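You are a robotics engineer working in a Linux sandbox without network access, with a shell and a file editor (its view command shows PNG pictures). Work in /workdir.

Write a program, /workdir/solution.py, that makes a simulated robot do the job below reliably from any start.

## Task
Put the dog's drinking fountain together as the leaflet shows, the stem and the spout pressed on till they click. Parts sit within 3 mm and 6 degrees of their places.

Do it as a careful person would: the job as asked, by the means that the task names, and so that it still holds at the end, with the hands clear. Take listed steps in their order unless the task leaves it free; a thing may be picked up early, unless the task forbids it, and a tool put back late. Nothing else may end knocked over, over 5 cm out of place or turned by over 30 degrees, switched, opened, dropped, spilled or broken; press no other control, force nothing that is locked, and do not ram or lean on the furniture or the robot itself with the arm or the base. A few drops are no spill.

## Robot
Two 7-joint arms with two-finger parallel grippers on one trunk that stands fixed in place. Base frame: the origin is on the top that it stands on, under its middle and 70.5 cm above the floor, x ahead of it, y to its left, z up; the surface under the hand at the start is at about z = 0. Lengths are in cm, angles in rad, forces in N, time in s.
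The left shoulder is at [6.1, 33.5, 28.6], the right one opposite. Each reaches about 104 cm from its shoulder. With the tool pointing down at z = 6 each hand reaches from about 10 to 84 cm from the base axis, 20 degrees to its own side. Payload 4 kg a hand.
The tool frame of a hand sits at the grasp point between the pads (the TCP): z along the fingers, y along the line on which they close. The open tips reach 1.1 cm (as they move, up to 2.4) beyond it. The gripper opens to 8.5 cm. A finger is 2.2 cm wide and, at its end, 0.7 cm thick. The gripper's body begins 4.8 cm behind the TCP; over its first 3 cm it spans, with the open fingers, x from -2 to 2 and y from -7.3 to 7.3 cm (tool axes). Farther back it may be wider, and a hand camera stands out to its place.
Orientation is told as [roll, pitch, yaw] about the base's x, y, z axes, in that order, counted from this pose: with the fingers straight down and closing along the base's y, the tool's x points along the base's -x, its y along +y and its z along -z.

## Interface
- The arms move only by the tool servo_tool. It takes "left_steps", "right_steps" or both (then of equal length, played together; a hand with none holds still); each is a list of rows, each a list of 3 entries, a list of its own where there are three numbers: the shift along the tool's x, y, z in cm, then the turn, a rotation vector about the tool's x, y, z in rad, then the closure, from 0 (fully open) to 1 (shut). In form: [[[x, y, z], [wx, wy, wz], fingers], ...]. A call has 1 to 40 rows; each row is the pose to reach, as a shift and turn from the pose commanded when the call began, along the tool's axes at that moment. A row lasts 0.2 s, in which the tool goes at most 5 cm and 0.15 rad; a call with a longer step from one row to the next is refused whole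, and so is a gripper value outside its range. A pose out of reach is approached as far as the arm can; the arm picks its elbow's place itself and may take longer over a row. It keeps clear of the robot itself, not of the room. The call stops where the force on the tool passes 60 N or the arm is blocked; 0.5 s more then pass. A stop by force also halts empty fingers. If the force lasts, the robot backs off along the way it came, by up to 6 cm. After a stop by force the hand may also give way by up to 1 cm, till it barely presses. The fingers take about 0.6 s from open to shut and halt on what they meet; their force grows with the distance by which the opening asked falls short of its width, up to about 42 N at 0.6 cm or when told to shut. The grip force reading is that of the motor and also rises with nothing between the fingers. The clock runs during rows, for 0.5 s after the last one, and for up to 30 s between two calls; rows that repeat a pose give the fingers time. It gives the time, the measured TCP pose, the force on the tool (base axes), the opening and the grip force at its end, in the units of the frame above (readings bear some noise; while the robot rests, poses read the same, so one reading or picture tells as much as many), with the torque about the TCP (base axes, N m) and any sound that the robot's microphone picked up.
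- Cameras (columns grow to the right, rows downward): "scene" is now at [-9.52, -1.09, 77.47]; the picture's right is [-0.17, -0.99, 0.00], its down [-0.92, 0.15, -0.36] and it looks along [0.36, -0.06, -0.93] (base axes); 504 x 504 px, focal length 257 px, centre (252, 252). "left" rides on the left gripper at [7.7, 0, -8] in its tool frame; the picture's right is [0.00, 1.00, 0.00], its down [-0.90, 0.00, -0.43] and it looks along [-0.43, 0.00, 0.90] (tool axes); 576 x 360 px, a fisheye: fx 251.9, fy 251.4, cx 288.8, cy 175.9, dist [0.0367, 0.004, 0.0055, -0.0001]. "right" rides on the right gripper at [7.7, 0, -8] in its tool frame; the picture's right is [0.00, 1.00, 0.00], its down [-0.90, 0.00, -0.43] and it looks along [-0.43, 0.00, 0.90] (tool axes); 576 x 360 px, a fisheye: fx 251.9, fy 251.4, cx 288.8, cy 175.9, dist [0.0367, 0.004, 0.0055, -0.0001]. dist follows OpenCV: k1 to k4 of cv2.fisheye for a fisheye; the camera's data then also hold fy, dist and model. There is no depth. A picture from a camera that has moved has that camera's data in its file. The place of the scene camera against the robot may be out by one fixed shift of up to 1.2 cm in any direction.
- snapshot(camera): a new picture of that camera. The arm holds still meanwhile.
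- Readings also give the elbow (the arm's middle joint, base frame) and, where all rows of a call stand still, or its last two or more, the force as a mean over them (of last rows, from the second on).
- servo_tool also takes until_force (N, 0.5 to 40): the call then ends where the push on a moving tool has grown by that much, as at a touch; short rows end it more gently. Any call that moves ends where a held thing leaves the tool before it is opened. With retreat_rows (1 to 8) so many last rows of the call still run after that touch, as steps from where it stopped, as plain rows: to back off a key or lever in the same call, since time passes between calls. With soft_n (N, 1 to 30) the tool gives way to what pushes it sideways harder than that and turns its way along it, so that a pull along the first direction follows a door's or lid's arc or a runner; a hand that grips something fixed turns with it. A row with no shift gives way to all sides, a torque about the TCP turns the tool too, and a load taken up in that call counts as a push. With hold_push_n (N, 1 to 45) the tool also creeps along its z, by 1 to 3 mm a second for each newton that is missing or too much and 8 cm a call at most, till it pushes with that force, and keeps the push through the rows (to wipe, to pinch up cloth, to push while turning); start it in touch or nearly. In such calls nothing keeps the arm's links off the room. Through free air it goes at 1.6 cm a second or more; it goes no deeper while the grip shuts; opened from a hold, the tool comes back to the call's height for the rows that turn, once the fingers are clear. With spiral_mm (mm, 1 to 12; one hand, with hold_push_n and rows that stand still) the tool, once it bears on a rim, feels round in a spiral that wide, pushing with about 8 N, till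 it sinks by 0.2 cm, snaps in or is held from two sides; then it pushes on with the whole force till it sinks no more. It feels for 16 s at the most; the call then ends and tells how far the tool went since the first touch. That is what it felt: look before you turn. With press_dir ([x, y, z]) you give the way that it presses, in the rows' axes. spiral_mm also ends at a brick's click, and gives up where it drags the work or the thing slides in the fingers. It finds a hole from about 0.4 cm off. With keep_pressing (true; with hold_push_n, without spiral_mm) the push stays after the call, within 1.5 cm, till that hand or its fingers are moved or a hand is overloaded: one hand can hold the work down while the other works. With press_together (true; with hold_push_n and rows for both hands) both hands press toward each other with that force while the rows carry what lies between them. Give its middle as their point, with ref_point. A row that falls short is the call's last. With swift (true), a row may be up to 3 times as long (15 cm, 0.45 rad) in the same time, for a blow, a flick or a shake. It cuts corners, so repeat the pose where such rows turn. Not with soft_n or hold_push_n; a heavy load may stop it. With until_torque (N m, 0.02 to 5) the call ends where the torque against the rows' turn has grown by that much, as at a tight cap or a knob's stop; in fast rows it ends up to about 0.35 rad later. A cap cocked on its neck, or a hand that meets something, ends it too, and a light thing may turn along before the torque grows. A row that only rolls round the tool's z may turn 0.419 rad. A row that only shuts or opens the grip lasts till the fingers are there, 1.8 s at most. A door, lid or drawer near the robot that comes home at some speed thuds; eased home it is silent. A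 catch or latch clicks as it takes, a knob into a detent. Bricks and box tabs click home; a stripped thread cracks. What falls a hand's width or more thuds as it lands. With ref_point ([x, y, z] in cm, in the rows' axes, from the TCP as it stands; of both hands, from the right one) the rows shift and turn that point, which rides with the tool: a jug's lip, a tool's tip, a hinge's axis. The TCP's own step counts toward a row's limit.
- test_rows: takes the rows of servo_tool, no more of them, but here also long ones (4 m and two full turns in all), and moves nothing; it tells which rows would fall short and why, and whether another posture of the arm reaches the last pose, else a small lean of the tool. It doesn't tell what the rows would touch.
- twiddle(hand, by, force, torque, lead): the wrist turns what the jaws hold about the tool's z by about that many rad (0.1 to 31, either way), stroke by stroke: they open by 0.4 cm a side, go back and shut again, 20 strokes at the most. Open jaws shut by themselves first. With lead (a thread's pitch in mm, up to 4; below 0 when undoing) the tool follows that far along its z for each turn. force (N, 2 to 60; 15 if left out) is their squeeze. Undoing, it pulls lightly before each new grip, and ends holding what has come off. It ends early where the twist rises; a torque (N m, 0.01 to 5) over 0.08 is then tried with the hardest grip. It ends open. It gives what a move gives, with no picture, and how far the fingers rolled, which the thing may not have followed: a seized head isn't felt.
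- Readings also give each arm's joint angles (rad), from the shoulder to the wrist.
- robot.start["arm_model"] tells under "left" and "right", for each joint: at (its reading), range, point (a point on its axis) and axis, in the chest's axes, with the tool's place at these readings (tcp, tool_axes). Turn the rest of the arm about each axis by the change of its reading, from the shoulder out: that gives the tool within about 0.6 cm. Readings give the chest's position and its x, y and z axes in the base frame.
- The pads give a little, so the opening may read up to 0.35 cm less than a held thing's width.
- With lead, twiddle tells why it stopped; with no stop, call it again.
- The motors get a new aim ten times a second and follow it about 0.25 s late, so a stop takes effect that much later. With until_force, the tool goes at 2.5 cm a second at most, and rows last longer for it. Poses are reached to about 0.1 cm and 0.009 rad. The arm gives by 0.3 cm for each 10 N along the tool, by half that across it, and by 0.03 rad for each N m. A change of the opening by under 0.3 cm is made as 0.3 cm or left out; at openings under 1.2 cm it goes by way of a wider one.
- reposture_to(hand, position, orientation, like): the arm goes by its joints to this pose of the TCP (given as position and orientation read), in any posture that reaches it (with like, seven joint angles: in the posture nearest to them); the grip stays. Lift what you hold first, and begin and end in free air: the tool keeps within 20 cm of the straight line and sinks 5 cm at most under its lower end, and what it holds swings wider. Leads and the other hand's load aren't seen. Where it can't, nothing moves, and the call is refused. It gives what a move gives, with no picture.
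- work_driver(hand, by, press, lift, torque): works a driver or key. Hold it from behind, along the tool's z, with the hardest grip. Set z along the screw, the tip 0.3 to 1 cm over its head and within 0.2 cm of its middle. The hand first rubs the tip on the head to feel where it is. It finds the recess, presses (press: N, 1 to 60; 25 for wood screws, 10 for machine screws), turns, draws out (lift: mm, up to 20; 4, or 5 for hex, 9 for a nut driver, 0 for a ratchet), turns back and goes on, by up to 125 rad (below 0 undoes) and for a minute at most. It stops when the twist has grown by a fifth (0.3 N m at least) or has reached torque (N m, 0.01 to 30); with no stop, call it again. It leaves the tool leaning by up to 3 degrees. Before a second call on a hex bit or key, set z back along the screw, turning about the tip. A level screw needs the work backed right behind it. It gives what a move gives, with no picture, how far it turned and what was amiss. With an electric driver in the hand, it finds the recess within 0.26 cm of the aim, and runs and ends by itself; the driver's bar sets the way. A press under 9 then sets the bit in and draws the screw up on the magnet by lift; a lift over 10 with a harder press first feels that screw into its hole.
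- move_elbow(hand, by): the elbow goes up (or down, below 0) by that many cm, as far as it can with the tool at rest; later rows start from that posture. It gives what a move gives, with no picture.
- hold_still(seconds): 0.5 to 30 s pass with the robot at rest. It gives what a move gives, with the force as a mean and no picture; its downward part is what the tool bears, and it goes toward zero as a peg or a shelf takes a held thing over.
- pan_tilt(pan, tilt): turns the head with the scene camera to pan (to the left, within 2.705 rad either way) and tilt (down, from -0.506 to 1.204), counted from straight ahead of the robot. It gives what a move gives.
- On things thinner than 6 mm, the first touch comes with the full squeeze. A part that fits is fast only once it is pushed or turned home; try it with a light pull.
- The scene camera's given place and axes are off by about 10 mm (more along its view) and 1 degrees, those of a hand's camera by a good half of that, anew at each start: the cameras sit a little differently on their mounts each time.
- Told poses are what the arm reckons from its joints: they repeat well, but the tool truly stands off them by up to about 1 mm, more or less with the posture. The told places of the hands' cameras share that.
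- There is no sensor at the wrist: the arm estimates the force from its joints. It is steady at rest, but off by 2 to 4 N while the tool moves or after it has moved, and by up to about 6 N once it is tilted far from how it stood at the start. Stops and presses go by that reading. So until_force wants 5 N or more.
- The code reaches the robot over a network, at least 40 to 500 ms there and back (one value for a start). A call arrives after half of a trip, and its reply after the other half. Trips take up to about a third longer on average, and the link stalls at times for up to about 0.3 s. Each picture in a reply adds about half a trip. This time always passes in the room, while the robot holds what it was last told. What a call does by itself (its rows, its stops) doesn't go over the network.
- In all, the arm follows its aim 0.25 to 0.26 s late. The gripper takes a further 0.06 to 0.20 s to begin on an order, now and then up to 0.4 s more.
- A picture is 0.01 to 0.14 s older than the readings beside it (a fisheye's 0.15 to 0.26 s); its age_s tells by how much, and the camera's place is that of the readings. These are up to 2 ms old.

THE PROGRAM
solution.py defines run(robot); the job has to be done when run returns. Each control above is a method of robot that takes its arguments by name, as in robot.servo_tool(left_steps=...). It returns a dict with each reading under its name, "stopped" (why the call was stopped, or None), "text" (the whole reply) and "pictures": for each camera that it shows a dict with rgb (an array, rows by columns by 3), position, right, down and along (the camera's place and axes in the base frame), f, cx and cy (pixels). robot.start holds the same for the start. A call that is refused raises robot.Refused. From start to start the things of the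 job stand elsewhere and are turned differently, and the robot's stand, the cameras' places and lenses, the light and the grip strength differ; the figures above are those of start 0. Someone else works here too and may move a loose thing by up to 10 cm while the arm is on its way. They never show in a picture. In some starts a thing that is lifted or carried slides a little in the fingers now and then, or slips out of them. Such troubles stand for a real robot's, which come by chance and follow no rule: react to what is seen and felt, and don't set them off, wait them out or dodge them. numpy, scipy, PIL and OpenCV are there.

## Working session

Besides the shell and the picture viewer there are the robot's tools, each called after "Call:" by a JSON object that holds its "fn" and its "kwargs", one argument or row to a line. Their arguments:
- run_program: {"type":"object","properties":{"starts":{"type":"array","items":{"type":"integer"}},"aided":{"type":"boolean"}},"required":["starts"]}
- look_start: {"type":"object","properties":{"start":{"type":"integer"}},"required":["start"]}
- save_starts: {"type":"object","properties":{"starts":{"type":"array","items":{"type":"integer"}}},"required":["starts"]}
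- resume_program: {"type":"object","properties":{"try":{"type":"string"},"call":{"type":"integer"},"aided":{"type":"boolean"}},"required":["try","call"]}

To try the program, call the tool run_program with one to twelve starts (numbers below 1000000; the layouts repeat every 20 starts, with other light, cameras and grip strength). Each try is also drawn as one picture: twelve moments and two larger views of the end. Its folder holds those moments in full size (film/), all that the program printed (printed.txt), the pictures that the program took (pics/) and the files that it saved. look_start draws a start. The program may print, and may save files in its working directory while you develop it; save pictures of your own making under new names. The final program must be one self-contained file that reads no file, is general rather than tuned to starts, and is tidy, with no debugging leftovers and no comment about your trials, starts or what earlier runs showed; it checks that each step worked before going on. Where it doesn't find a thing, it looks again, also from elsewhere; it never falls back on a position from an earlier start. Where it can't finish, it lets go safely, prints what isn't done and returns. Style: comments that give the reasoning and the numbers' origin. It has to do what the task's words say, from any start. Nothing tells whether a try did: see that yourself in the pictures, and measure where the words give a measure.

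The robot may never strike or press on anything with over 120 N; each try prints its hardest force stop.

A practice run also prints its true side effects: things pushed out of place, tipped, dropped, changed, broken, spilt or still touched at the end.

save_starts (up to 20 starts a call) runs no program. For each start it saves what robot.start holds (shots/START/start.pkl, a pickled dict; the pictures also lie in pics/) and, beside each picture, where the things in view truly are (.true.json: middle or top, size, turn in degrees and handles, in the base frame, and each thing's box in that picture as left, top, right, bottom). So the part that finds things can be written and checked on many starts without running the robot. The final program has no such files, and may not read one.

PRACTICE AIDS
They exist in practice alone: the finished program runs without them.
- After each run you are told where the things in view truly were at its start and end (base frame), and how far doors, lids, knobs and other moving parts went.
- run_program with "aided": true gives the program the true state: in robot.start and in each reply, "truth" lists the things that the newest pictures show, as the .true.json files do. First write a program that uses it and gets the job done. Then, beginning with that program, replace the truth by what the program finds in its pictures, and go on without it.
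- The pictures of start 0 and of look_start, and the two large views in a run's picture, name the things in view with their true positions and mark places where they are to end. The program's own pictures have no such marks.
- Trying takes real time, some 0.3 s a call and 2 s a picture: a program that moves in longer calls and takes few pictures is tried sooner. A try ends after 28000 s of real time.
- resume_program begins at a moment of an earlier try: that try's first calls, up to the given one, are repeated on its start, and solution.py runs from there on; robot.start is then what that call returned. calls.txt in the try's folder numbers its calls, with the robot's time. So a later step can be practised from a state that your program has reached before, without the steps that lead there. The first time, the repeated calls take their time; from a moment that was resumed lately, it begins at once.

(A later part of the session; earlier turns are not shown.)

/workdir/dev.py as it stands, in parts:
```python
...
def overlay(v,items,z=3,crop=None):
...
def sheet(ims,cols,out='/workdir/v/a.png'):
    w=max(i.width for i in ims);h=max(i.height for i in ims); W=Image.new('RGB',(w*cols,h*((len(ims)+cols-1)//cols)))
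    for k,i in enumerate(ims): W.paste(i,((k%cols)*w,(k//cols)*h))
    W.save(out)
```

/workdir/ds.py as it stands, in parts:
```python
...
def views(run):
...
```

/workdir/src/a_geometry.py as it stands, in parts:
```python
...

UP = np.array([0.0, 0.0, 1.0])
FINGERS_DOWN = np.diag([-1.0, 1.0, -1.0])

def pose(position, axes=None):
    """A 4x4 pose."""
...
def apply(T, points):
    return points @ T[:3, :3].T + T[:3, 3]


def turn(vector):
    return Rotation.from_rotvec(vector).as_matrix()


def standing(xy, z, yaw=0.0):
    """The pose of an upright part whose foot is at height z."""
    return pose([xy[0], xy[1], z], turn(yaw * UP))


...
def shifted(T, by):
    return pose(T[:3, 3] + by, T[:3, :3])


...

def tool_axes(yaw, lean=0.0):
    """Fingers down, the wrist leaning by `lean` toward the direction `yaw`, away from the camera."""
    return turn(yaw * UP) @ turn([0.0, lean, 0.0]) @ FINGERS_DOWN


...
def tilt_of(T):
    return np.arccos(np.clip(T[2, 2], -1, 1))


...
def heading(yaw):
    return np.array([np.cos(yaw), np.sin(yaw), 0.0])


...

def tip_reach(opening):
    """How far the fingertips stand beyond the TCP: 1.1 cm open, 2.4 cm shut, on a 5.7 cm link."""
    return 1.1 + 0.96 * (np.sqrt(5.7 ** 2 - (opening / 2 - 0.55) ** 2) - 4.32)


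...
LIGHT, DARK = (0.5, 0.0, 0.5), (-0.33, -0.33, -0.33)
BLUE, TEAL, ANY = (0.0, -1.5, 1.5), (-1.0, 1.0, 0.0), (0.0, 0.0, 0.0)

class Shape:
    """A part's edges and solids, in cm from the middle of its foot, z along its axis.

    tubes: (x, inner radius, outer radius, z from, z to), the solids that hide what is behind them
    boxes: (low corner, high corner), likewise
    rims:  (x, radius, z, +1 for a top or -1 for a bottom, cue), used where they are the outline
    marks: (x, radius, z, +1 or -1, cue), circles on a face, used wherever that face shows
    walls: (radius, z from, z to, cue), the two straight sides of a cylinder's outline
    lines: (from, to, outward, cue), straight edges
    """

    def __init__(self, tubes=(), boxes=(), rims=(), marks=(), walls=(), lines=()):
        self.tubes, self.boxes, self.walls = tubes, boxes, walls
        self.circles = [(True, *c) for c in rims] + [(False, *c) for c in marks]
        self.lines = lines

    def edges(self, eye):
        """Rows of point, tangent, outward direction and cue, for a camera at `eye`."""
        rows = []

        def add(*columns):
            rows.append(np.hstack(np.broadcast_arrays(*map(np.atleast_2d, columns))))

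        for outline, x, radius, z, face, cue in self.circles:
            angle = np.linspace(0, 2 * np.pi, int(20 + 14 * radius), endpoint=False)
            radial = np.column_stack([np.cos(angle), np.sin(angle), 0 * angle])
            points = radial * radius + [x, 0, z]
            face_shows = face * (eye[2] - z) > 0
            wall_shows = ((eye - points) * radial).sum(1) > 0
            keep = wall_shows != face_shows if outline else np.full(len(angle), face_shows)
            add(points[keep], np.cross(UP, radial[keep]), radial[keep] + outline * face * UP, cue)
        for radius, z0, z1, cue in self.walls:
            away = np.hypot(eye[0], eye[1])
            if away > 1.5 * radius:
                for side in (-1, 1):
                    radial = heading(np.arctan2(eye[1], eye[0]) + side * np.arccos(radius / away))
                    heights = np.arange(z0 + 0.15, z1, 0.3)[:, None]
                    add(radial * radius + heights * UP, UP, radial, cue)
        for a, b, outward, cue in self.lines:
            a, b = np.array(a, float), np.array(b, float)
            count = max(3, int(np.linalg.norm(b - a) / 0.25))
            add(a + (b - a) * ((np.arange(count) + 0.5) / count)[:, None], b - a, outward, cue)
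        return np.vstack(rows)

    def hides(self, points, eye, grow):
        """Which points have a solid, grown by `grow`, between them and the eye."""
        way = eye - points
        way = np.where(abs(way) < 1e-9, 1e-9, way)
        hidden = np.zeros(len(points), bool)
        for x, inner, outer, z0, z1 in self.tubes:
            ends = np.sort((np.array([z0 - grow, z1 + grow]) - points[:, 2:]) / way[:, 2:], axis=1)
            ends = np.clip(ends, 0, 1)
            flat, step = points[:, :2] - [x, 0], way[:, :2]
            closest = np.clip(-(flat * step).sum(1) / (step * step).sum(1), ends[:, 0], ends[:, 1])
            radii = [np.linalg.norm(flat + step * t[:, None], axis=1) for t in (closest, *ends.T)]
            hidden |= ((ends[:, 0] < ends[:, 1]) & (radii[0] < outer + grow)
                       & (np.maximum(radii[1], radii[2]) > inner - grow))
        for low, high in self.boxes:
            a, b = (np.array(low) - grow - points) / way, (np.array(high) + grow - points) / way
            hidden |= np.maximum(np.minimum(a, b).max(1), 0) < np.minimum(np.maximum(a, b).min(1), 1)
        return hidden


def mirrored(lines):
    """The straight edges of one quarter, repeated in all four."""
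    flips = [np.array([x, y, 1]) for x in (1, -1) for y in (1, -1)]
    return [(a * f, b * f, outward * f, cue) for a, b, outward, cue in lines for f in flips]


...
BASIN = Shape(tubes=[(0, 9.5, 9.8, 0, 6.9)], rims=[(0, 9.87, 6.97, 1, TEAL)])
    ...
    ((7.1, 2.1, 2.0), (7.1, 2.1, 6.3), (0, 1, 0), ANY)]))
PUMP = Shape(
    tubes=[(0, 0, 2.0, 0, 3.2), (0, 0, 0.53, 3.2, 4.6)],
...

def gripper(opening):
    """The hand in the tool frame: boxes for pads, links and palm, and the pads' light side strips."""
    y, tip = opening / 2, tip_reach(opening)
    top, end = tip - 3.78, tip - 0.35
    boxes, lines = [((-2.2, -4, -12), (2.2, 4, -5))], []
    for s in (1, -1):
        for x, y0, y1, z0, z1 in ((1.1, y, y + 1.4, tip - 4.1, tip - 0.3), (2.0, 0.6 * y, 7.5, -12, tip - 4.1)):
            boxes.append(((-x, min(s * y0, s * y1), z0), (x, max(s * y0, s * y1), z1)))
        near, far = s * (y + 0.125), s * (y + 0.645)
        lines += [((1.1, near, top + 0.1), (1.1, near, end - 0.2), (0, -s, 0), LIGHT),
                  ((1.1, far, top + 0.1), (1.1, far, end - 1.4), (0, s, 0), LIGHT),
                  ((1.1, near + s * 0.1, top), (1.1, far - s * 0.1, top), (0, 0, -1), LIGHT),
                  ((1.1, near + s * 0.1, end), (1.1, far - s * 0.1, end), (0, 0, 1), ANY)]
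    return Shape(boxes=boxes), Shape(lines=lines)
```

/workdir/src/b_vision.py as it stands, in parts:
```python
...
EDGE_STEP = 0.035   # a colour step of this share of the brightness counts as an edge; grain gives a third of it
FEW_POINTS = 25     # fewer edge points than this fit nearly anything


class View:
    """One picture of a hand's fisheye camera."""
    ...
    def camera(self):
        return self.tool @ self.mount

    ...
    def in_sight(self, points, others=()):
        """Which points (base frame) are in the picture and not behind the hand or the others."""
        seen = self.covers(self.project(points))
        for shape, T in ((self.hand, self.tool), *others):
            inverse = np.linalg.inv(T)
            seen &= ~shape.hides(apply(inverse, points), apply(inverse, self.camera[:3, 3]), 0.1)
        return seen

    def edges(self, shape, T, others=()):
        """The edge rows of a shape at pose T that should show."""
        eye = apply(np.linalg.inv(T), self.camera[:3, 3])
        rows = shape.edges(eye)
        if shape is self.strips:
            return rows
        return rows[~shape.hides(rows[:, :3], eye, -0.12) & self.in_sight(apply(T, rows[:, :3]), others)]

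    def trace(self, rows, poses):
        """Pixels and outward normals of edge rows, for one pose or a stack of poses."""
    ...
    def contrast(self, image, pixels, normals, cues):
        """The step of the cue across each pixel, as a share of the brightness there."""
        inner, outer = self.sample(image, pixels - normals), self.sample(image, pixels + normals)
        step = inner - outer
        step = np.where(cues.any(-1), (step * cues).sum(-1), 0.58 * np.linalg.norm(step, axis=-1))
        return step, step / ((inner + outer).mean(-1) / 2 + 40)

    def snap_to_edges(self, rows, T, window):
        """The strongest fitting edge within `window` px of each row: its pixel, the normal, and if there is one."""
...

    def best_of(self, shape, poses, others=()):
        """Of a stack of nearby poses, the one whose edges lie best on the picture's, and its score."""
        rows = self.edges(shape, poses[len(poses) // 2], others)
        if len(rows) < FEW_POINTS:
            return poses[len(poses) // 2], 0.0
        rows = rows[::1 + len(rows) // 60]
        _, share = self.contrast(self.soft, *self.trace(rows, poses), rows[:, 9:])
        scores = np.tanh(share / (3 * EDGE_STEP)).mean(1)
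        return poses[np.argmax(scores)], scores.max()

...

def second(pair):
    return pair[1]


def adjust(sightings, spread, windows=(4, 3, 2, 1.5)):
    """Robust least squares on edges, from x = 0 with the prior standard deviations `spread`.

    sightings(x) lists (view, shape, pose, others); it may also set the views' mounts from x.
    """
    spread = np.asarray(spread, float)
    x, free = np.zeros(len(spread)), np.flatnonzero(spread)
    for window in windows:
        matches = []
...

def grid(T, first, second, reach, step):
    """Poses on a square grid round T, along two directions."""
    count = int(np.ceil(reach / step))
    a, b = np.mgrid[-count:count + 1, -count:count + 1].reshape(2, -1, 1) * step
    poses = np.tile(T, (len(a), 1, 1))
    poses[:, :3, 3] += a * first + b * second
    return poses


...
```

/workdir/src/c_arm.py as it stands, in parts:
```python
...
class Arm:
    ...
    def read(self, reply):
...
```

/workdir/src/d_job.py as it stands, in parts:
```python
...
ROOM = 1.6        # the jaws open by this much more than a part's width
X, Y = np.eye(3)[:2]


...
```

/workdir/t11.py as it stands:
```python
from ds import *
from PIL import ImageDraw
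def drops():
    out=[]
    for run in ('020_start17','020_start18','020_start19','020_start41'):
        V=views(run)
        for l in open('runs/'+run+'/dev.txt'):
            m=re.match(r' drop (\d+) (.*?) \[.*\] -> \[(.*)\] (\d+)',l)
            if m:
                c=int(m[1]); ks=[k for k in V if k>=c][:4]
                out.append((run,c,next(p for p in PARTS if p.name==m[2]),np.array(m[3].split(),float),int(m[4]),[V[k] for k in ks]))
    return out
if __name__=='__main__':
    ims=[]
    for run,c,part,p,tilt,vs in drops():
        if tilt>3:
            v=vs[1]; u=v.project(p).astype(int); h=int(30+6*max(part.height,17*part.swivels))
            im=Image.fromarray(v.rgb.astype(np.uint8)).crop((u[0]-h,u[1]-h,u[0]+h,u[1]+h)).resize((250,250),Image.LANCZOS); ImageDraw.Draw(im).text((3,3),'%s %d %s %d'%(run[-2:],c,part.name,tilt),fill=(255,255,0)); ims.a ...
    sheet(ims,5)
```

View /workdir/v/a.png

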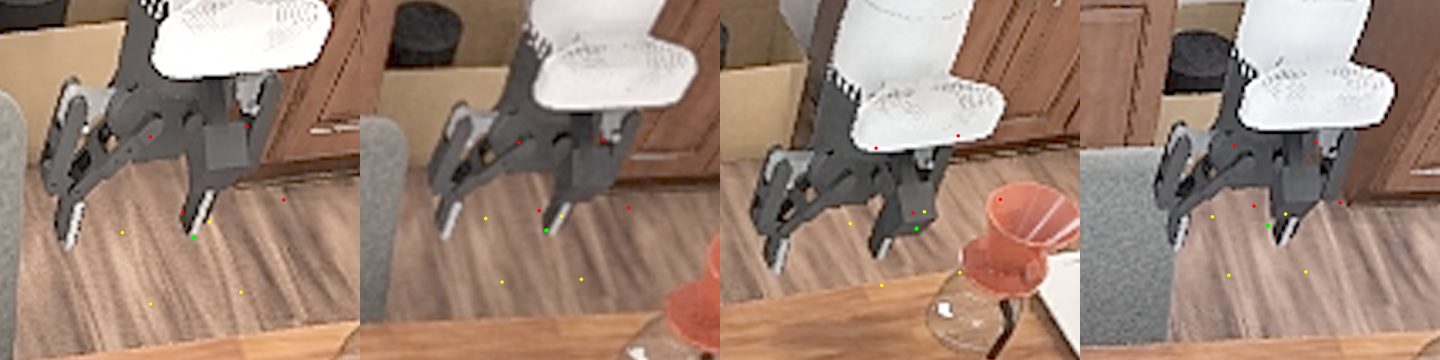

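```bash
cd /workdir && cp -r src src_v2 && python3 - <<'E'
s=open('src/a_geometry.py').read()
s=s.replace('''UP = np.array([0.0, 0.0, 1.0])
''','''X, Y, UP = np.eye(3)
''')
s=s.replace('''def tool_axes(yaw, lean=0.0):''','''def turned_about(T, point, axes):
    """T turned about one of its own points."""
    centre = apply(T, point)
    return pose(centre + axes @ (T[:3, 3] - centre), axes @ T[:3, :3])


def tool_axes(yaw, lean=0.0):''')
s=s.replace('''def tip_reach(opening):''','''def second(pair):
    return pair[1]


def tip_reach(opening):''')
i=s.index('class Shape:'); j=s.index('    def hides(')
s=s[:i]+'''class Shape:
    """A part's edges and solids, in cm from the middle of its foot, z along its axis.

    tubes: (x, inner radius, outer radius, z from, z to), the solids that hide what is behind them
    boxes: (low corner, high corner), likewise
    rims:  (x, radius, z, +1 for a top or -1 for a bottom, cue), used where they are the outline
    marks: (x, radius, z, +1 or -1, cue), circles on a face, used wherever that face shows
    rings: like marks, but so fine that they blur from farther than 31 cm
    bands: like marks, on a wall, used where it faces the camera; the sign points away from the band
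    walls: (radius, z from, z to, cue), the two straight sides of a cylinder's outline
    lines: (from, to, outward, cue), straight edges
    """

    def __init__(self, tubes=(), boxes=(), walls=(), lines=(), **circles):
        self.tubes, self.boxes, self.walls, self.lines = tubes, boxes, walls, lines
        self.circles = [(kind, *circle) for kind, listed in circles.items() for circle in listed]
        hull = [self.radials(radius) * radius + [x, 0, z]
                for x, _, radius, z0, z1 in tubes for z in np.linspace(z0, z1, int(z1 - z0) + 2)]
        hull += [np.mgrid[0:1:4j, 0:1:4j, 0:1:4j].reshape(3, -1).T * np.subtract(high, low) + low for low, high in boxes]
        self.hull = np.vstack(hull or [[0, 0, 0]])   # points on its outside
        self.middle = UP * self.hull[:, 2].max() / 2
        self.radius = np.linalg.norm(self.hull - self.middle, axis=1).max()

    @staticmethod
    def radials(radius, density=5):
        angle = np.linspace(0, 2 * np.pi, int(density * (radius + 1.5)), endpoint=False)
        return np.column_stack([np.cos(angle), np.sin(angle), 0 * angle])

    def span(self, T):
        """The heights of its lowest and highest point at pose T."""
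        heights = apply(T, self.hull)[:, 2]
        return heights.min(), heights.max()

    def edges(self, eye):
        """Rows of point, tangent, outward direction and cue that show to a camera at `eye`."""
        rows = []

        def add(outline, *columns):
            rows.append(np.hstack(np.broadcast_arrays(*map(np.atleast_2d, (*columns, [outline] * 3)))))

        for kind, x, radius, z, face, cue in self.circles:
            radial = self.radials(radius, 14)
            points = radial * radius + [x, 0, z]
            face_shows = face * (eye[2] - z) > 0
            facing = ((eye - points) * radial).sum(1) / np.linalg.norm(eye - points, axis=1)
            keep, outward = {"rims": ((facing > 0) != face_shows, radial + face * UP),
                             "marks": (face_shows, radial),
                             "rings": (face_shows and np.linalg.norm(eye) < 31, radial),
                             "bands": (facing > 0.6, 0 * radial + face * UP)}[kind]
            keep = np.broadcast_to(keep, len(points))
            add(kind == "rims", points[keep], np.cross(UP, radial[keep]), outward[keep], cue)
        for radius, z0, z1, cue in self.walls:
            away = np.hypot(eye[0], eye[1])
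            if away > 1.5 * radius:
                for side in (-1, 1):
                    radial = heading(np.arctan2(eye[1], eye[0]) + side * np.arccos(radius / away))
                    add(True, radial * radius + np.arange(z0 + 0.15, z1, 0.3)[:, None] * UP, UP, radial, cue)
        for a, b, outward, cue in self.lines:
            a, b = np.array(a, float), np.array(b, float)
            count = max(3, int(np.linalg.norm(b - a) / 0.25))
            add(False, a + (b - a) * ((np.arange(count) + 0.5) / count)[:, None], b - a, outward, cue)
        rows = np.vstack(rows)
        points, outline = rows[:, :3], rows[:, 12] > 0
        # An outline against the part's own body has no contrast.
        return rows[~self.hides(points, eye, -0.12) & ~(outline & self.hides(points, 2 * points - eye, -0.12)), :12]

'''+s[j:]
i=s.index('PUMP = Shape('); j=s.index('def gripper(')
s=s[:i]+'''LEDGE_BLOCKS = Shape(boxes=[((7.1, -2.1, 0), (9.5, 2.1, 6.55)), ((-9.5, -2.1, 0), (-7.1, 2.1, 6.55))])
PEG = Shape(tubes=[(0, 0, 0.5, 0, 2.0)])
PUMP = Shape(
    tubes=[(0, 0, 2.0, 0, 3.2), (0, 0, 0.55, 3.2, 4.6)],
    rims=[(0, 2.0, 3.18, 1, DARK), (0, 2.0, 0.1, -1, DARK), (0, 0.5, 4.55, 1, DARK)],
    marks=[(0, 0.55, 4.45, 1, ANY)],
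    bands=[(0, 2.0, 2.37, 1, LIGHT), (0, 2.0, 1.03, -1, LIGHT)],
    walls=[(1.97, 0, 3.2, DARK), (0.55, 3.2, 4.5, DARK)])
SLEEVE = Shape(
    tubes=[(0, 2.1, 2.9, 0, 2.4)],
    rims=[(0, 2.89, 2.31, 1, BLUE), (0, 2.88, 0.1, -1, BLUE)],
    marks=[(0, 2.09, 2.24, 1, DARK), (0, 2.09, 0.16, -1, DARK)],
    walls=[(2.9, 0, 2.4, BLUE)])
STEM = Shape(
    tubes=[(0, 0, 0.92, 0, 8.4), (0, 0, 1.15, 0, 0.9)],
    rims=[(0, 0.9, 8.36, 1, LIGHT), (0, 1.14, 0.05, -1, LIGHT), (0, 1.14, 0.9, 1, LIGHT)],
    marks=[(0, 0.59, 8.45, 1, DARK), (0, 0.59, 0.0, -1, DARK)],
    walls=[(0.9, 1.0, 8.2, LIGHT), (1.14, 0, 0.9, LIGHT)])
CUP_X = 4.2
HOLDER = Shape(
    tubes=[(0, 0.99, 1.57, 0, 3.0)] + [(x, 0, 2.6, 0, 1.3) for x in (CUP_X, -CUP_X)],
    boxes=[((-8.6, -1.5, 0), (-6.5, 1.5, 0.8)), ((6.5, -1.5, 0), (8.6, 1.5, 0.8))],
    rims=[(x, 2.62, z, face, LIGHT) for x in (CUP_X, -CUP_X) for z, face in ((1.22, 1), (0.15, -1))],
    marks=[(0, 0.99, 2.96, 1, DARK), (0, 1.57, 2.96, 1, LIGHT)],
    lines=mirrored([((6.7, 1.5, 0.8), (8.5, 1.5, 0.8), (0, 1, 0), LIGHT),
                    ((8.6, 0, 0.8), (8.6, 1.4, 0.8), (1, 0, 0), LIGHT)]))
FILTER = Shape(
    tubes=[(0, 0, 2.1, 0, 2.2)],
    rims=[(0, 2.09, 2.06, 1, DARK), (0, 2.09, 0.1, -1, DARK)],
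    rings=[(0, r + d, 2.2, 1, cue) for r in (0.85, 1.66) for d, cue in ((0.08, LIGHT), (-0.08, DARK))],
    walls=[(2.09, 0, 2.2, DARK)])
DISH = Shape(
    tubes=[(0, 0.97, 1.6, 0, 2.6), (0, 1.6, 6.0, 0, 0.3), (0, 6.0, 7.4, 0.6, 1.1)],
    marks=[(0, 0.97, 2.57, 1, DARK), (0, 1.6, 2.52, 1, ANY), (0, 5.95, 0.28, 1, ANY), (0, 7.5, 1.18, 1, ANY)])
SPOUT = Shape(
    tubes=[(0, 0, 1.5, 0, 1.6), (0, 0, 2.2, 1.6, 2.35), (0, 0, 1.5, 2.35, 2.75), (0, 0, 0.4, 2.75, 3.1)],
    rims=[(0, 2.19, 2.26, 1, BLUE), (0, 2.17, 1.54, -1, BLUE), (0, 1.52, 0.1, -1, BLUE)],
    marks=[(0, 0.27, 3.1, 1, DARK), (0, 0.97, 0.05, -1, DARK), (0, 1.48, 0.05, -1, ANY)],
    walls=[(1.5, 0, 1.5, BLUE), (2.2, 1.5, 2.3, BLUE)])


'''+s[j:]
open('src/a_geometry.py','w').write(s)

s=open('src/b_vision.py').read()
s=s.replace('''FEW_POINTS = 25     # fewer edge points than this fit nearly anything
''','''FEW_POINTS = 25     # fewer edge points than this fit nearly anything
GOOD_FIT = 0.7      # a part in plain view shows 0.8 to 1 of its edge points, a look-alike up to about 0.6
FAIR_FIT = 0.5      # enough where the part is expected, and partly in shadow or against the dark fingers
''')
s=s.replace('''        if shape is self.strips:
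            return rows
        return rows[~shape.hides(rows[:, :3], eye, -0.12) & self.in_sight(apply(T, rows[:, :3]), others)]
''','''        return rows if shape is self.strips else rows[self.in_sight(apply(T, rows[:, :3]), others)]
''')
i=s.index('    def best_of('); j=s.index('def adjust(')
s=s[:i]+'''    def scores(self, shape, poses, others=()):
        """For a stack of nearby poses: the sum of their edges' strengths, over the third that clutter gives."""
        rows = self.edges(shape, poses[len(poses) // 2], others)
        if len(rows) < FEW_POINTS:
            return np.zeros(len(poses))
        some = rows[::1 + len(rows) // 60]
        _, share = self.contrast(self.soft, *self.trace(some, poses), some[:, 9:])
        return (np.tanh(share / (3 * EDGE_STEP)).mean(1) - 0.33) * len(rows)

    def matches(self, shape, T, others=()):
        """For each edge point that should show: whether the picture has an edge within a pixel or so."""
        rows = self.edges(shape, T, others)
        return self.snap_to_edges(rows, T, 1.0)[2] if len(rows) >= FEW_POINTS else np.zeros(FEW_POINTS, bool)


@dataclass
class Fit:
    pose: np.ndarray
    support: float    # the share of its edge points that the pictures confirm
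    evidence: float   # their number, less those expected by chance: it ranks poses that show unlike detail


def judge(views, shape, T, others=()):
    found = np.concatenate([view.matches(shape, T, others) for view in views])
    return Fit(T, found.mean(), found.sum() - FAIR_FIT * len(found))


def ranked(fits):
    return sorted(fits, key=lambda found: -found.evidence)


def best_of(views, shape, poses, others=()):
    """Of a stack of nearby poses, the one whose edges lie best on the pictures', and its score."""
    scores = sum(view.scores(shape, poses, others) for view in views)
    return poses[np.argmax(scores) if scores.any() else len(poses) // 2], scores.max()


'''+s[j:]
i=s.index('def grid(')
s=s[:i]+'''def grid(T, directions, reach, step):
    """Poses round T on a line or a square grid, along one or two directions."""
    count = int(np.ceil(reach / step))
    steps = np.indices([2 * count + 1] * len(directions)).reshape(len(directions), -1).T - count
    poses = np.tile(T, (len(steps), 1, 1))
    poses[:, :3, 3] += step * steps @ np.array(directions)
    return poses


def slide(view, shape, guess, reach, others=()):
    """The best pose within `reach` of the guess on its level, in steps of 2.5 px, and its score."""
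    step = np.linalg.norm(guess[:3, 3] - view.camera[:3, 3]) / 100
    return best_of([view], shape, grid(guess, (X, Y), reach, step), others)


def fit(views, shape, guess, spread, reach=0.0, others=()):
    """A shape's pose near `guess`: a level search within `reach`, then least squares about its middle."""
    if reach:
        guess, _ = slide(views[0], shape, guess, reach, others)

    def at(x):
        return shifted(turned_about(guess, shape.middle, turn(x[3:])), x[:3])

    windows = (6, 4, 3, 2, 1.5)[len(views) == 1:]
    x = adjust(lambda x: [(view, shape, at(x), others) for view in views], spread, windows)
    return judge(views, shape, at(x), others)


def distinct(scored, shape, count):
    """The best few poses of (pose, score) pairs, leaving out near repeats."""
    def ends(T):
        return apply(T, np.array([0 * UP, 2 * shape.middle]))

    kept = []
    for T, _ in sorted(scored, key=second, reverse=True):
        if len(kept) < count and all(abs(ends(T) - ends(other)).max() > 1 for other in kept):
            kept.append(T)
    return kept


def search(view, shape, rests, spread, others=(), within=21):
    """Fits of a shape, in any of its resting poses, anywhere under the camera; the best first.

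    The outline changes with the direction of view, so the ground is searched tile by tile.
    """
    tiles = [T[:3, 3] for T in grid(np.eye(4), (X, Y), within, 7) if np.linalg.norm(T[:3, 3]) < within + 2]
    below = view.camera[:3, 3] * [1, 1, 0]
    rough = [max((slide(view, shape, shifted(rest, below + tile), 3.5, others) for rest in rests), key=second)
             for tile in tiles]
    return ranked(fit([view], shape, T, spread, others=others) for T in distinct(rough, shape, 6))


def explore(views, shape, rough, most_tilt, others=()):
    """The pose of a part that lies any way round near `rough`, from pictures taken from several places.

    Hundreds of turns are tried. Each is placed in the first picture, then moved along that line
    of sight until the others agree; later rounds try smaller turns round the best ones.
    """
    chance = np.random.default_rng(0)
    best, tried = [pose(apply(rough, shape.middle) - shape.middle)], []
    for wobble, reach, count in ((None, 3.0, 300), (0.3, 1.5, 200), (0.1, 0.7, 100)):
        for i in range(count):
            if wobble:
                axes = turn(chance.normal(0, wobble, 3))
            else:
                tilt = np.arccos(chance.uniform(np.cos(most_tilt), 1))
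                axes = turn(UP * chance.uniform(0, 2 * np.pi)) @ turn(Y * tilt) @ turn(UP * chance.uniform(0, 2 * np.pi))
            T, _ = slide(views[0], shape, turned_about(best[i % len(best)], shape.middle, axes), reach, others)
            sight = apply(T, shape.middle) - views[0].camera[:3, 3]
            tried.append(best_of(views, shape, grid(T, [sight / np.linalg.norm(sight)], 1.5 * reach, 0.25), others))
        best = distinct(tried, shape, 6)
    # The two ends of a part look much alike, so each is also tried end for end.
    best += [turned_about(T, shape.middle, turn(np.pi * T[:3, 0])) for T in best[:2] if most_tilt > np.pi / 2]
    return ranked(fit(views, shape, T, [0.5] * 3 + [0.2] * 3, others=others) for T in best)[0]
'''
open('src/b_vision.py','w').write(s)
s=open('src/d_job.py').read()
s=s.replace('X, Y = np.eye(3)[:2]\n','')
open('src/d_job.py','w').write(s)
E
cat > t13.py <<'E'
from t11 import *
from multiprocessing import Pool
D=[d for d in drops() if d[4]>3 and len(d[5])==4]
def one(k):
    run,c,part,p,tilt,vs=D[k]; t0=time.process_time()
    b=[t for t in vs[1].truth if t['name']=='fountain basin']; others=[]
    if b: B=standing(b[0]['centre'][:2],0,np.radians(b[0]['yaw'])); others=[(BASIN,B),(LEDGE_BLOCKS,B)]
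    rough=standing(p[:2]+[1,-1],0.4)
    f=explore(vs[1:],part.shape,rough,1.0 if part.shape in(HOLDER,DISH) else np.pi,others)
    print(run[-2:],c,part.name,'sup %.2f ev %.0f'%(f.support,f.evidence),'err',(apply(f.pose,UP*part.height/2)-p).round(2),'tilt %.0f/%d'%(np.degrees(tilt_of(f.pose)),tilt),'cpu %.0f'%(time.process_time()-t0),flush=True)
    return overlay(vs[2],[(part.shape,f.pose,others)],z=4,crop=250)
cv2.setNumThreads(1)
with Pool(4) as P: sheet(P.map(one,range(len(D))),5)
E
nproc; OMP_NUM_THREADS=1 python3 t13.py
```

```text
2
17 128 first filter sup 0.83 ev 63 err [ 1.79 -3.62 -1.33] tilt 150/166 cpu 13
17 61 foam sleeve sup 0.86 ev 132 err [ 0.08 -0.06 -0.17] tilt 11/12 cpu 13
17 193 spout sup 0.94 ev 184 err [ 0.04  0.03 -0.11] tilt 157/155 cpu 15
17 83 stem sup 0.90 ev 130 err [-0.01 -0.01  0.06] tilt 92/92 cpu 15
18 123 first filter sup 0.93 ev 280 err [-0.08  0.13  0.03] tilt 16/12 cpu 12
18 37 pump sup 0.88 ev 137 err [ 0.01  0.   -0.05] tilt 92/90 cpu 13
18 145 second filter sup 0.85 ev 226 err [-0.07  0.04 -0.15] tilt 17/11 cpu 11
19 80 stem sup 0.92 ev 134 err [-0.02 -0.04 -0.02] tilt 83/83 cpu 13
19 124 first filter sup 0.94 ev 84 err [-0.12 -0.02 -0.13] tilt 158/161 cpu 9
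19 146 second filter sup 0.99 ev 312 err [-0.19  0.04  0.  ] tilt 13/13 cpu 10
19 102 filter holder sup 0.85 ev 218 err [0.06 0.   0.05] tilt 26/26 cpu 14
19 198 spout sup 0.90 ev 162 err [-0.02 -0.04 -0.23] tilt 179/180 cpu 13
41 124 first filter sup 0.92 ev 270 err [-0.12  0.02 -0.03] tilt 14/12 cpu 9
41 101 filter holder sup 0.92 ev 252 err [ 0.   -0.08 -0.01] tilt 6/6 cpu 12
```

```bash
cd /workdir && ls && wc -l src/*.py && cat src/head.py src/a_geometry.py
```

```text
build.sh
camstat.py
corr_left.npy
corr_right.npy
dev.py
ds.py
geo1.py
geo2.py
geo3.py
geo4.py
geo5.py
geo6.py
geo7.py
held.py
lib0.py
lib1.py
mont.py
pic.py
pics
rp.py
runs
shots
sm.sh
solution.py
src
src_v1
src_v2
start0
sw.py
t1.py
t10.py
t11.py
t12.py
t13.py
t2.py
t3.py
t4.py
t5.py
t6.py
t7.py
t8.py
t9.py
v
vis0.py
  250 src/a_geometry.py
  240 src/b_vision.py
  182 src/c_arm.py
  419 src/d_job.py
    7 src/head.py
   52 src/z_dev.py
 1150 total
from dataclasses import dataclass

import cv2
import numpy as np
from scipy import ndimage
from scipy.spatial.transform import Rotation

# ---------------------------------------------------------------- poses

X, Y, UP = np.eye(3)
FINGERS_DOWN = np.diag([-1.0, 1.0, -1.0])


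def pose(position, axes=None):
    """A 4x4 pose."""
    T = np.eye(4)
    T[:3, 3] = position
    if axes is not None:
        T[:3, :3] = axes
    return T


def apply(T, points):
    return points @ T[:3, :3].T + T[:3, 3]


def turn(vector):
    return Rotation.from_rotvec(vector).as_matrix()


def standing(xy, z, yaw=0.0):
    """The pose of an upright part whose foot is at height z."""
    return pose([xy[0], xy[1], z], turn(yaw * UP))


def nudged(T, x):
    """T shifted by x[:3] and turned by x[3:] about its own origin, both in the outer axes."""
    return pose(T[:3, 3] + x[:3], turn(x[3:6]) @ T[:3, :3])


def shifted(T, by):
    return pose(T[:3, 3] + by, T[:3, :3])


def raised(T, by):
    return shifted(T, UP * by)


def turned_about(T, point, axes):
    """T turned about one of its own points."""
    centre = apply(T, point)
    return pose(centre + axes @ (T[:3, 3] - centre), axes @ T[:3, :3])


def tool_axes(yaw, lean=0.0):
    """Fingers down, the wrist leaning by `lean` toward the direction `yaw`, away from the camera."""
    return turn(yaw * UP) @ turn([0.0, lean, 0.0]) @ FINGERS_DOWN


def yaw_of(T):
    return np.arctan2(T[1, 0], T[0, 0])


def hand_yaw(tool):
    """The yaw of tool_axes, read from the jaws' line, which stays level however the hand leans."""
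    return np.arctan2(-tool[0, 1], tool[1, 1])


def tilt_of(T):
    return np.arccos(np.clip(T[2, 2], -1, 1))


def wrap(angle, period=2 * np.pi):
    return (angle + period / 2) % period - period / 2


def heading(yaw):
    return np.array([np.cos(yaw), np.sin(yaw), 0.0])


def apart(a, b):
    """The level distance between two poses."""
    return np.linalg.norm(a[:2, 3] - b[:2, 3])


def second(pair):
    return pair[1]


def tip_reach(opening):
    """How far the fingertips stand beyond the TCP: 1.1 cm open, 2.4 cm shut, on a 5.7 cm link."""
    return 1.1 + 0.96 * (np.sqrt(5.7 ** 2 - (opening / 2 - 0.55) ** 2) - 4.32)


# ---------------------------------------------------------------- shapes

# A cue weighs red, green and blue so that it is higher inside an edge than outside it.
# ANY takes a colour step of either sign: bare steel and shading have no fixed one.
LIGHT, DARK = (0.5, 0.0, 0.5), (-0.33, -0.33, -0.33)
BLUE, TEAL, ANY = (0.0, -1.5, 1.5), (-1.0, 1.0, 0.0), (0.0, 0.0, 0.0)


class Shape:
    """A part's edges and solids, in cm from the middle of its foot, z along its axis.

    tubes: (x, inner radius, outer radius, z from, z to), the solids that hide what is behind them
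    boxes: (low corner, high corner), likewise
    rims:  (x, radius, z, +1 for a top or -1 for a bottom, cue), used where they are the outline
    marks: (x, radius, z, +1 or -1, cue), circles on a face, used wherever that face shows
    rings: like marks, but so fine that they blur from farther than 31 cm
    bands: like marks, on a wall, used where it faces the camera; the sign points away from the band
    walls: (radius, z from, z to, cue), the two straight sides of a cylinder's outline
    lines: (from, to, outward, cue), straight edges
    """

    def __init__(self, tubes=(), boxes=(), walls=(), lines=(), **circles):
        self.tubes, self.boxes, self.walls, self.lines = tubes, boxes, walls, lines
        self.circles = [(kind, *circle) for kind, listed in circles.items() for circle in listed]
        hull = [self.radials(radius) * radius + [x, 0, z]
                for x, _, radius, z0, z1 in tubes for z in np.linspace(z0, z1, int(z1 - z0) + 2)]
        hull += [np.mgrid[0:1:4j, 0:1:4j, 0:1:4j].reshape(3, -1).T * np.subtract(high, low) + low for low, high in boxes]
        self.hull = np.vstack(hull or [[0, 0, 0]])   # points on its outside
        self.middle = UP * self.hull[:, 2].max() / 2
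        self.radius = np.linalg.norm(self.hull - self.middle, axis=1).max()

    @staticmethod
    def radials(radius, density=5):
        angle = np.linspace(0, 2 * np.pi, int(density * (radius + 1.5)), endpoint=False)
        return np.column_stack([np.cos(angle), np.sin(angle), 0 * angle])

    def span(self, T):
        """The heights of its lowest and highest point at pose T."""
        heights = apply(T, self.hull)[:, 2]
        return heights.min(), heights.max()

    def edges(self, eye):
        """Rows of point, tangent, outward direction and cue that show to a camera at `eye`."""
        rows = []

        def add(outline, *columns):
            rows.append(np.hstack(np.broadcast_arrays(*map(np.atleast_2d, (*columns, [outline] * 3)))))

        for kind, x, radius, z, face, cue in self.circles:
            radial = self.radials(radius, 14)
            points = radial * radius + [x, 0, z]
            face_shows = face * (eye[2] - z) > 0
            facing = ((eye - points) * radial).sum(1) / np.linalg.norm(eye - points, axis=1)
            keep, outward = {"rims": ((facing > 0) != face_shows, radial + face * UP),
                             "marks": (face_shows, radial),
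                             "rings": (face_shows and np.linalg.norm(eye) < 31, radial),
                             "bands": (facing > 0.6, 0 * radial + face * UP)}[kind]
            keep = np.broadcast_to(keep, len(points))
            add(kind == "rims", points[keep], np.cross(UP, radial[keep]), outward[keep], cue)
        for radius, z0, z1, cue in self.walls:
            away = np.hypot(eye[0], eye[1])
            if away > 1.5 * radius:
                for side in (-1, 1):
                    radial = heading(np.arctan2(eye[1], eye[0]) + side * np.arccos(radius / away))
                    add(True, radial * radius + np.arange(z0 + 0.15, z1, 0.3)[:, None] * UP, UP, radial, cue)
        for a, b, outward, cue in self.lines:
            a, b = np.array(a, float), np.array(b, float)
            count = max(3, int(np.linalg.norm(b - a) / 0.25))
            add(False, a + (b - a) * ((np.arange(count) + 0.5) / count)[:, None], b - a, outward, cue)
        rows = np.vstack(rows)
        points, outline = rows[:, :3], rows[:, 12] > 0
        # An outline against the part's own body has no contrast.
        return rows[~self.hides(points, eye, -0.12) & ~(outline & self.hides(points, 2 * points - eye, -0.12)), :12]

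    def hides(self, points, eye, grow):
        """Which points have a solid, grown by `grow`, between them and the eye."""
        way = eye - points
        way = np.where(abs(way) < 1e-9, 1e-9, way)
        hidden = np.zeros(len(points), bool)
        for x, inner, outer, z0, z1 in self.tubes:
            ends = np.sort((np.array([z0 - grow, z1 + grow]) - points[:, 2:]) / way[:, 2:], axis=1)
            ends = np.clip(ends, 0, 1)
            flat, step = points[:, :2] - [x, 0], way[:, :2]
            closest = np.clip(-(flat * step).sum(1) / (step * step).sum(1), ends[:, 0], ends[:, 1])
            radii = [np.linalg.norm(flat + step * t[:, None], axis=1) for t in (closest, *ends.T)]
            hidden |= ((ends[:, 0] < ends[:, 1]) & (radii[0] < outer + grow)
                       & (np.maximum(radii[1], radii[2]) > inner - grow))
        for low, high in self.boxes:
            a, b = (np.array(low) - grow - points) / way, (np.array(high) + grow - points) / way
            hidden |= np.maximum(np.minimum(a, b).max(1), 0) < np.minimum(np.maximum(a, b).min(1), 1)
        return hidden


def mirrored(lines):
    """The straight edges of one quarter, repeated in all four."""
    flips = [np.array([x, y, 1]) for x in (1, -1) for y in (1, -1)]
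    return [(a * f, b * f, outward * f, cue) for a, b, outward, cue in lines for f in flips]


# All sizes were measured on the parts, by fitting circles to hand-camera pictures from many sides.
BASIN = Shape(tubes=[(0, 9.5, 9.8, 0, 6.9)], rims=[(0, 9.87, 6.97, 1, TEAL)])
SEAT = Shape(marks=[(0, 2.59, 1.25, 1, LIGHT)])
LEDGES = Shape(lines=mirrored([
    ((7.1, 0, 5.2), (7.1, 1.5, 5.2), (-1, 0, 0), ANY),
    ((8.4, 0, 5.2), (8.4, 1.5, 5.2), (1, 0, 0), LIGHT),
    ((7.2, 2.1, 6.55), (8.8, 2.1, 6.55), (0, 1, 1), LIGHT),
    ((7.2, 1.6, 5.2), (8.3, 1.6, 5.2), (0, 1, 0), ANY),
    ((7.1, 2.1, 2.0), (7.1, 2.1, 6.3), (0, 1, 0), ANY)]))
LEDGE_BLOCKS = Shape(boxes=[((7.1, -2.1, 0), (9.5, 2.1, 6.55)), ((-9.5, -2.1, 0), (-7.1, 2.1, 6.55))])
PEG = Shape(tubes=[(0, 0, 0.5, 0, 2.0)])
PUMP = Shape(
    tubes=[(0, 0, 2.0, 0, 3.2), (0, 0, 0.55, 3.2, 4.6)],
    rims=[(0, 2.0, 3.18, 1, DARK), (0, 2.0, 0.1, -1, DARK), (0, 0.5, 4.55, 1, DARK)],
    marks=[(0, 0.55, 4.45, 1, ANY)],
    bands=[(0, 2.0, 2.37, 1, LIGHT), (0, 2.0, 1.03, -1, LIGHT)],
    walls=[(1.97, 0, 3.2, DARK), (0.55, 3.2, 4.5, DARK)])
SLEEVE = Shape(
    tubes=[(0, 2.1, 2.9, 0, 2.4)],
    rims=[(0, 2.89, 2.31, 1, BLUE), (0, 2.88, 0.1, -1, BLUE)],
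    marks=[(0, 2.09, 2.24, 1, DARK), (0, 2.09, 0.16, -1, DARK)],
    walls=[(2.9, 0, 2.4, BLUE)])
STEM = Shape(
    tubes=[(0, 0, 0.92, 0, 8.4), (0, 0, 1.15, 0, 0.9)],
    rims=[(0, 0.9, 8.36, 1, LIGHT), (0, 1.14, 0.05, -1, LIGHT), (0, 1.14, 0.9, 1, LIGHT)],
    marks=[(0, 0.59, 8.45, 1, DARK), (0, 0.59, 0.0, -1, DARK)],
    walls=[(0.9, 1.0, 8.2, LIGHT), (1.14, 0, 0.9, LIGHT)])
CUP_X = 4.2
HOLDER = Shape(
    tubes=[(0, 0.99, 1.57, 0, 3.0)] + [(x, 0, 2.6, 0, 1.3) for x in (CUP_X, -CUP_X)],
    boxes=[((-8.6, -1.5, 0), (-6.5, 1.5, 0.8)), ((6.5, -1.5, 0), (8.6, 1.5, 0.8))],
    rims=[(x, 2.62, z, face, LIGHT) for x in (CUP_X, -CUP_X) for z, face in ((1.22, 1), (0.15, -1))],
    marks=[(0, 0.99, 2.96, 1, DARK), (0, 1.57, 2.96, 1, LIGHT)],
    lines=mirrored([((6.7, 1.5, 0.8), (8.5, 1.5, 0.8), (0, 1, 0), LIGHT),
                    ((8.6, 0, 0.8), (8.6, 1.4, 0.8), (1, 0, 0), LIGHT)]))
FILTER = Shape(
    tubes=[(0, 0, 2.1, 0, 2.2)],
    rims=[(0, 2.09, 2.06, 1, DARK), (0, 2.09, 0.1, -1, DARK)],
    rings=[(0, r + d, 2.2, 1, cue) for r in (0.85, 1.66) for d, cue in ((0.08, LIGHT), (-0.08, DARK))],
    walls=[(2.09, 0, 2.2, DARK)])
DISH = Shape(
    tubes=[(0, 0.97, 1.6, 0, 2.6), (0, 1.6, 6.0, 0, 0.3), (0, 6.0, 7.4, 0.6, 1.1)],
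    marks=[(0, 0.97, 2.57, 1, DARK), (0, 1.6, 2.52, 1, ANY), (0, 5.95, 0.28, 1, ANY), (0, 7.5, 1.18, 1, ANY)])
SPOUT = Shape(
    tubes=[(0, 0, 1.5, 0, 1.6), (0, 0, 2.2, 1.6, 2.35), (0, 0, 1.5, 2.35, 2.75), (0, 0, 0.4, 2.75, 3.1)],
    rims=[(0, 2.19, 2.26, 1, BLUE), (0, 2.17, 1.54, -1, BLUE), (0, 1.52, 0.1, -1, BLUE)],
    marks=[(0, 0.27, 3.1, 1, DARK), (0, 0.97, 0.05, -1, DARK), (0, 1.48, 0.05, -1, ANY)],
    walls=[(1.5, 0, 1.5, BLUE), (2.2, 1.5, 2.3, BLUE)])


def gripper(opening):
    """The hand in the tool frame: boxes for pads, links and palm, and the pads' light side strips."""
    y, tip = opening / 2, tip_reach(opening)
    top, end = tip - 3.78, tip - 0.35
    boxes, lines = [((-2.2, -4, -12), (2.2, 4, -5))], []
    for s in (1, -1):
        for x, y0, y1, z0, z1 in ((1.1, y, y + 1.4, tip - 4.1, tip - 0.3), (2.0, 0.6 * y, 7.5, -12, tip - 4.1)):
            boxes.append(((-x, min(s * y0, s * y1), z0), (x, max(s * y0, s * y1), z1)))
        near, far = s * (y + 0.125), s * (y + 0.645)
        lines += [((1.1, near, top + 0.1), (1.1, near, end - 0.2), (0, -s, 0), LIGHT),
                  ((1.1, far, top + 0.1), (1.1, far, end - 1.4), (0, s, 0), LIGHT),
                  ((1.1, near + s * 0.1, top), (1.1, far - s * 0.1, top), (0, 0, -1), LIGHT),
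                  ((1.1, near + s * 0.1, end), (1.1, far - s * 0.1, end), (0, 0, 1), ANY)]
    return Shape(boxes=boxes), Shape(lines=lines)
```

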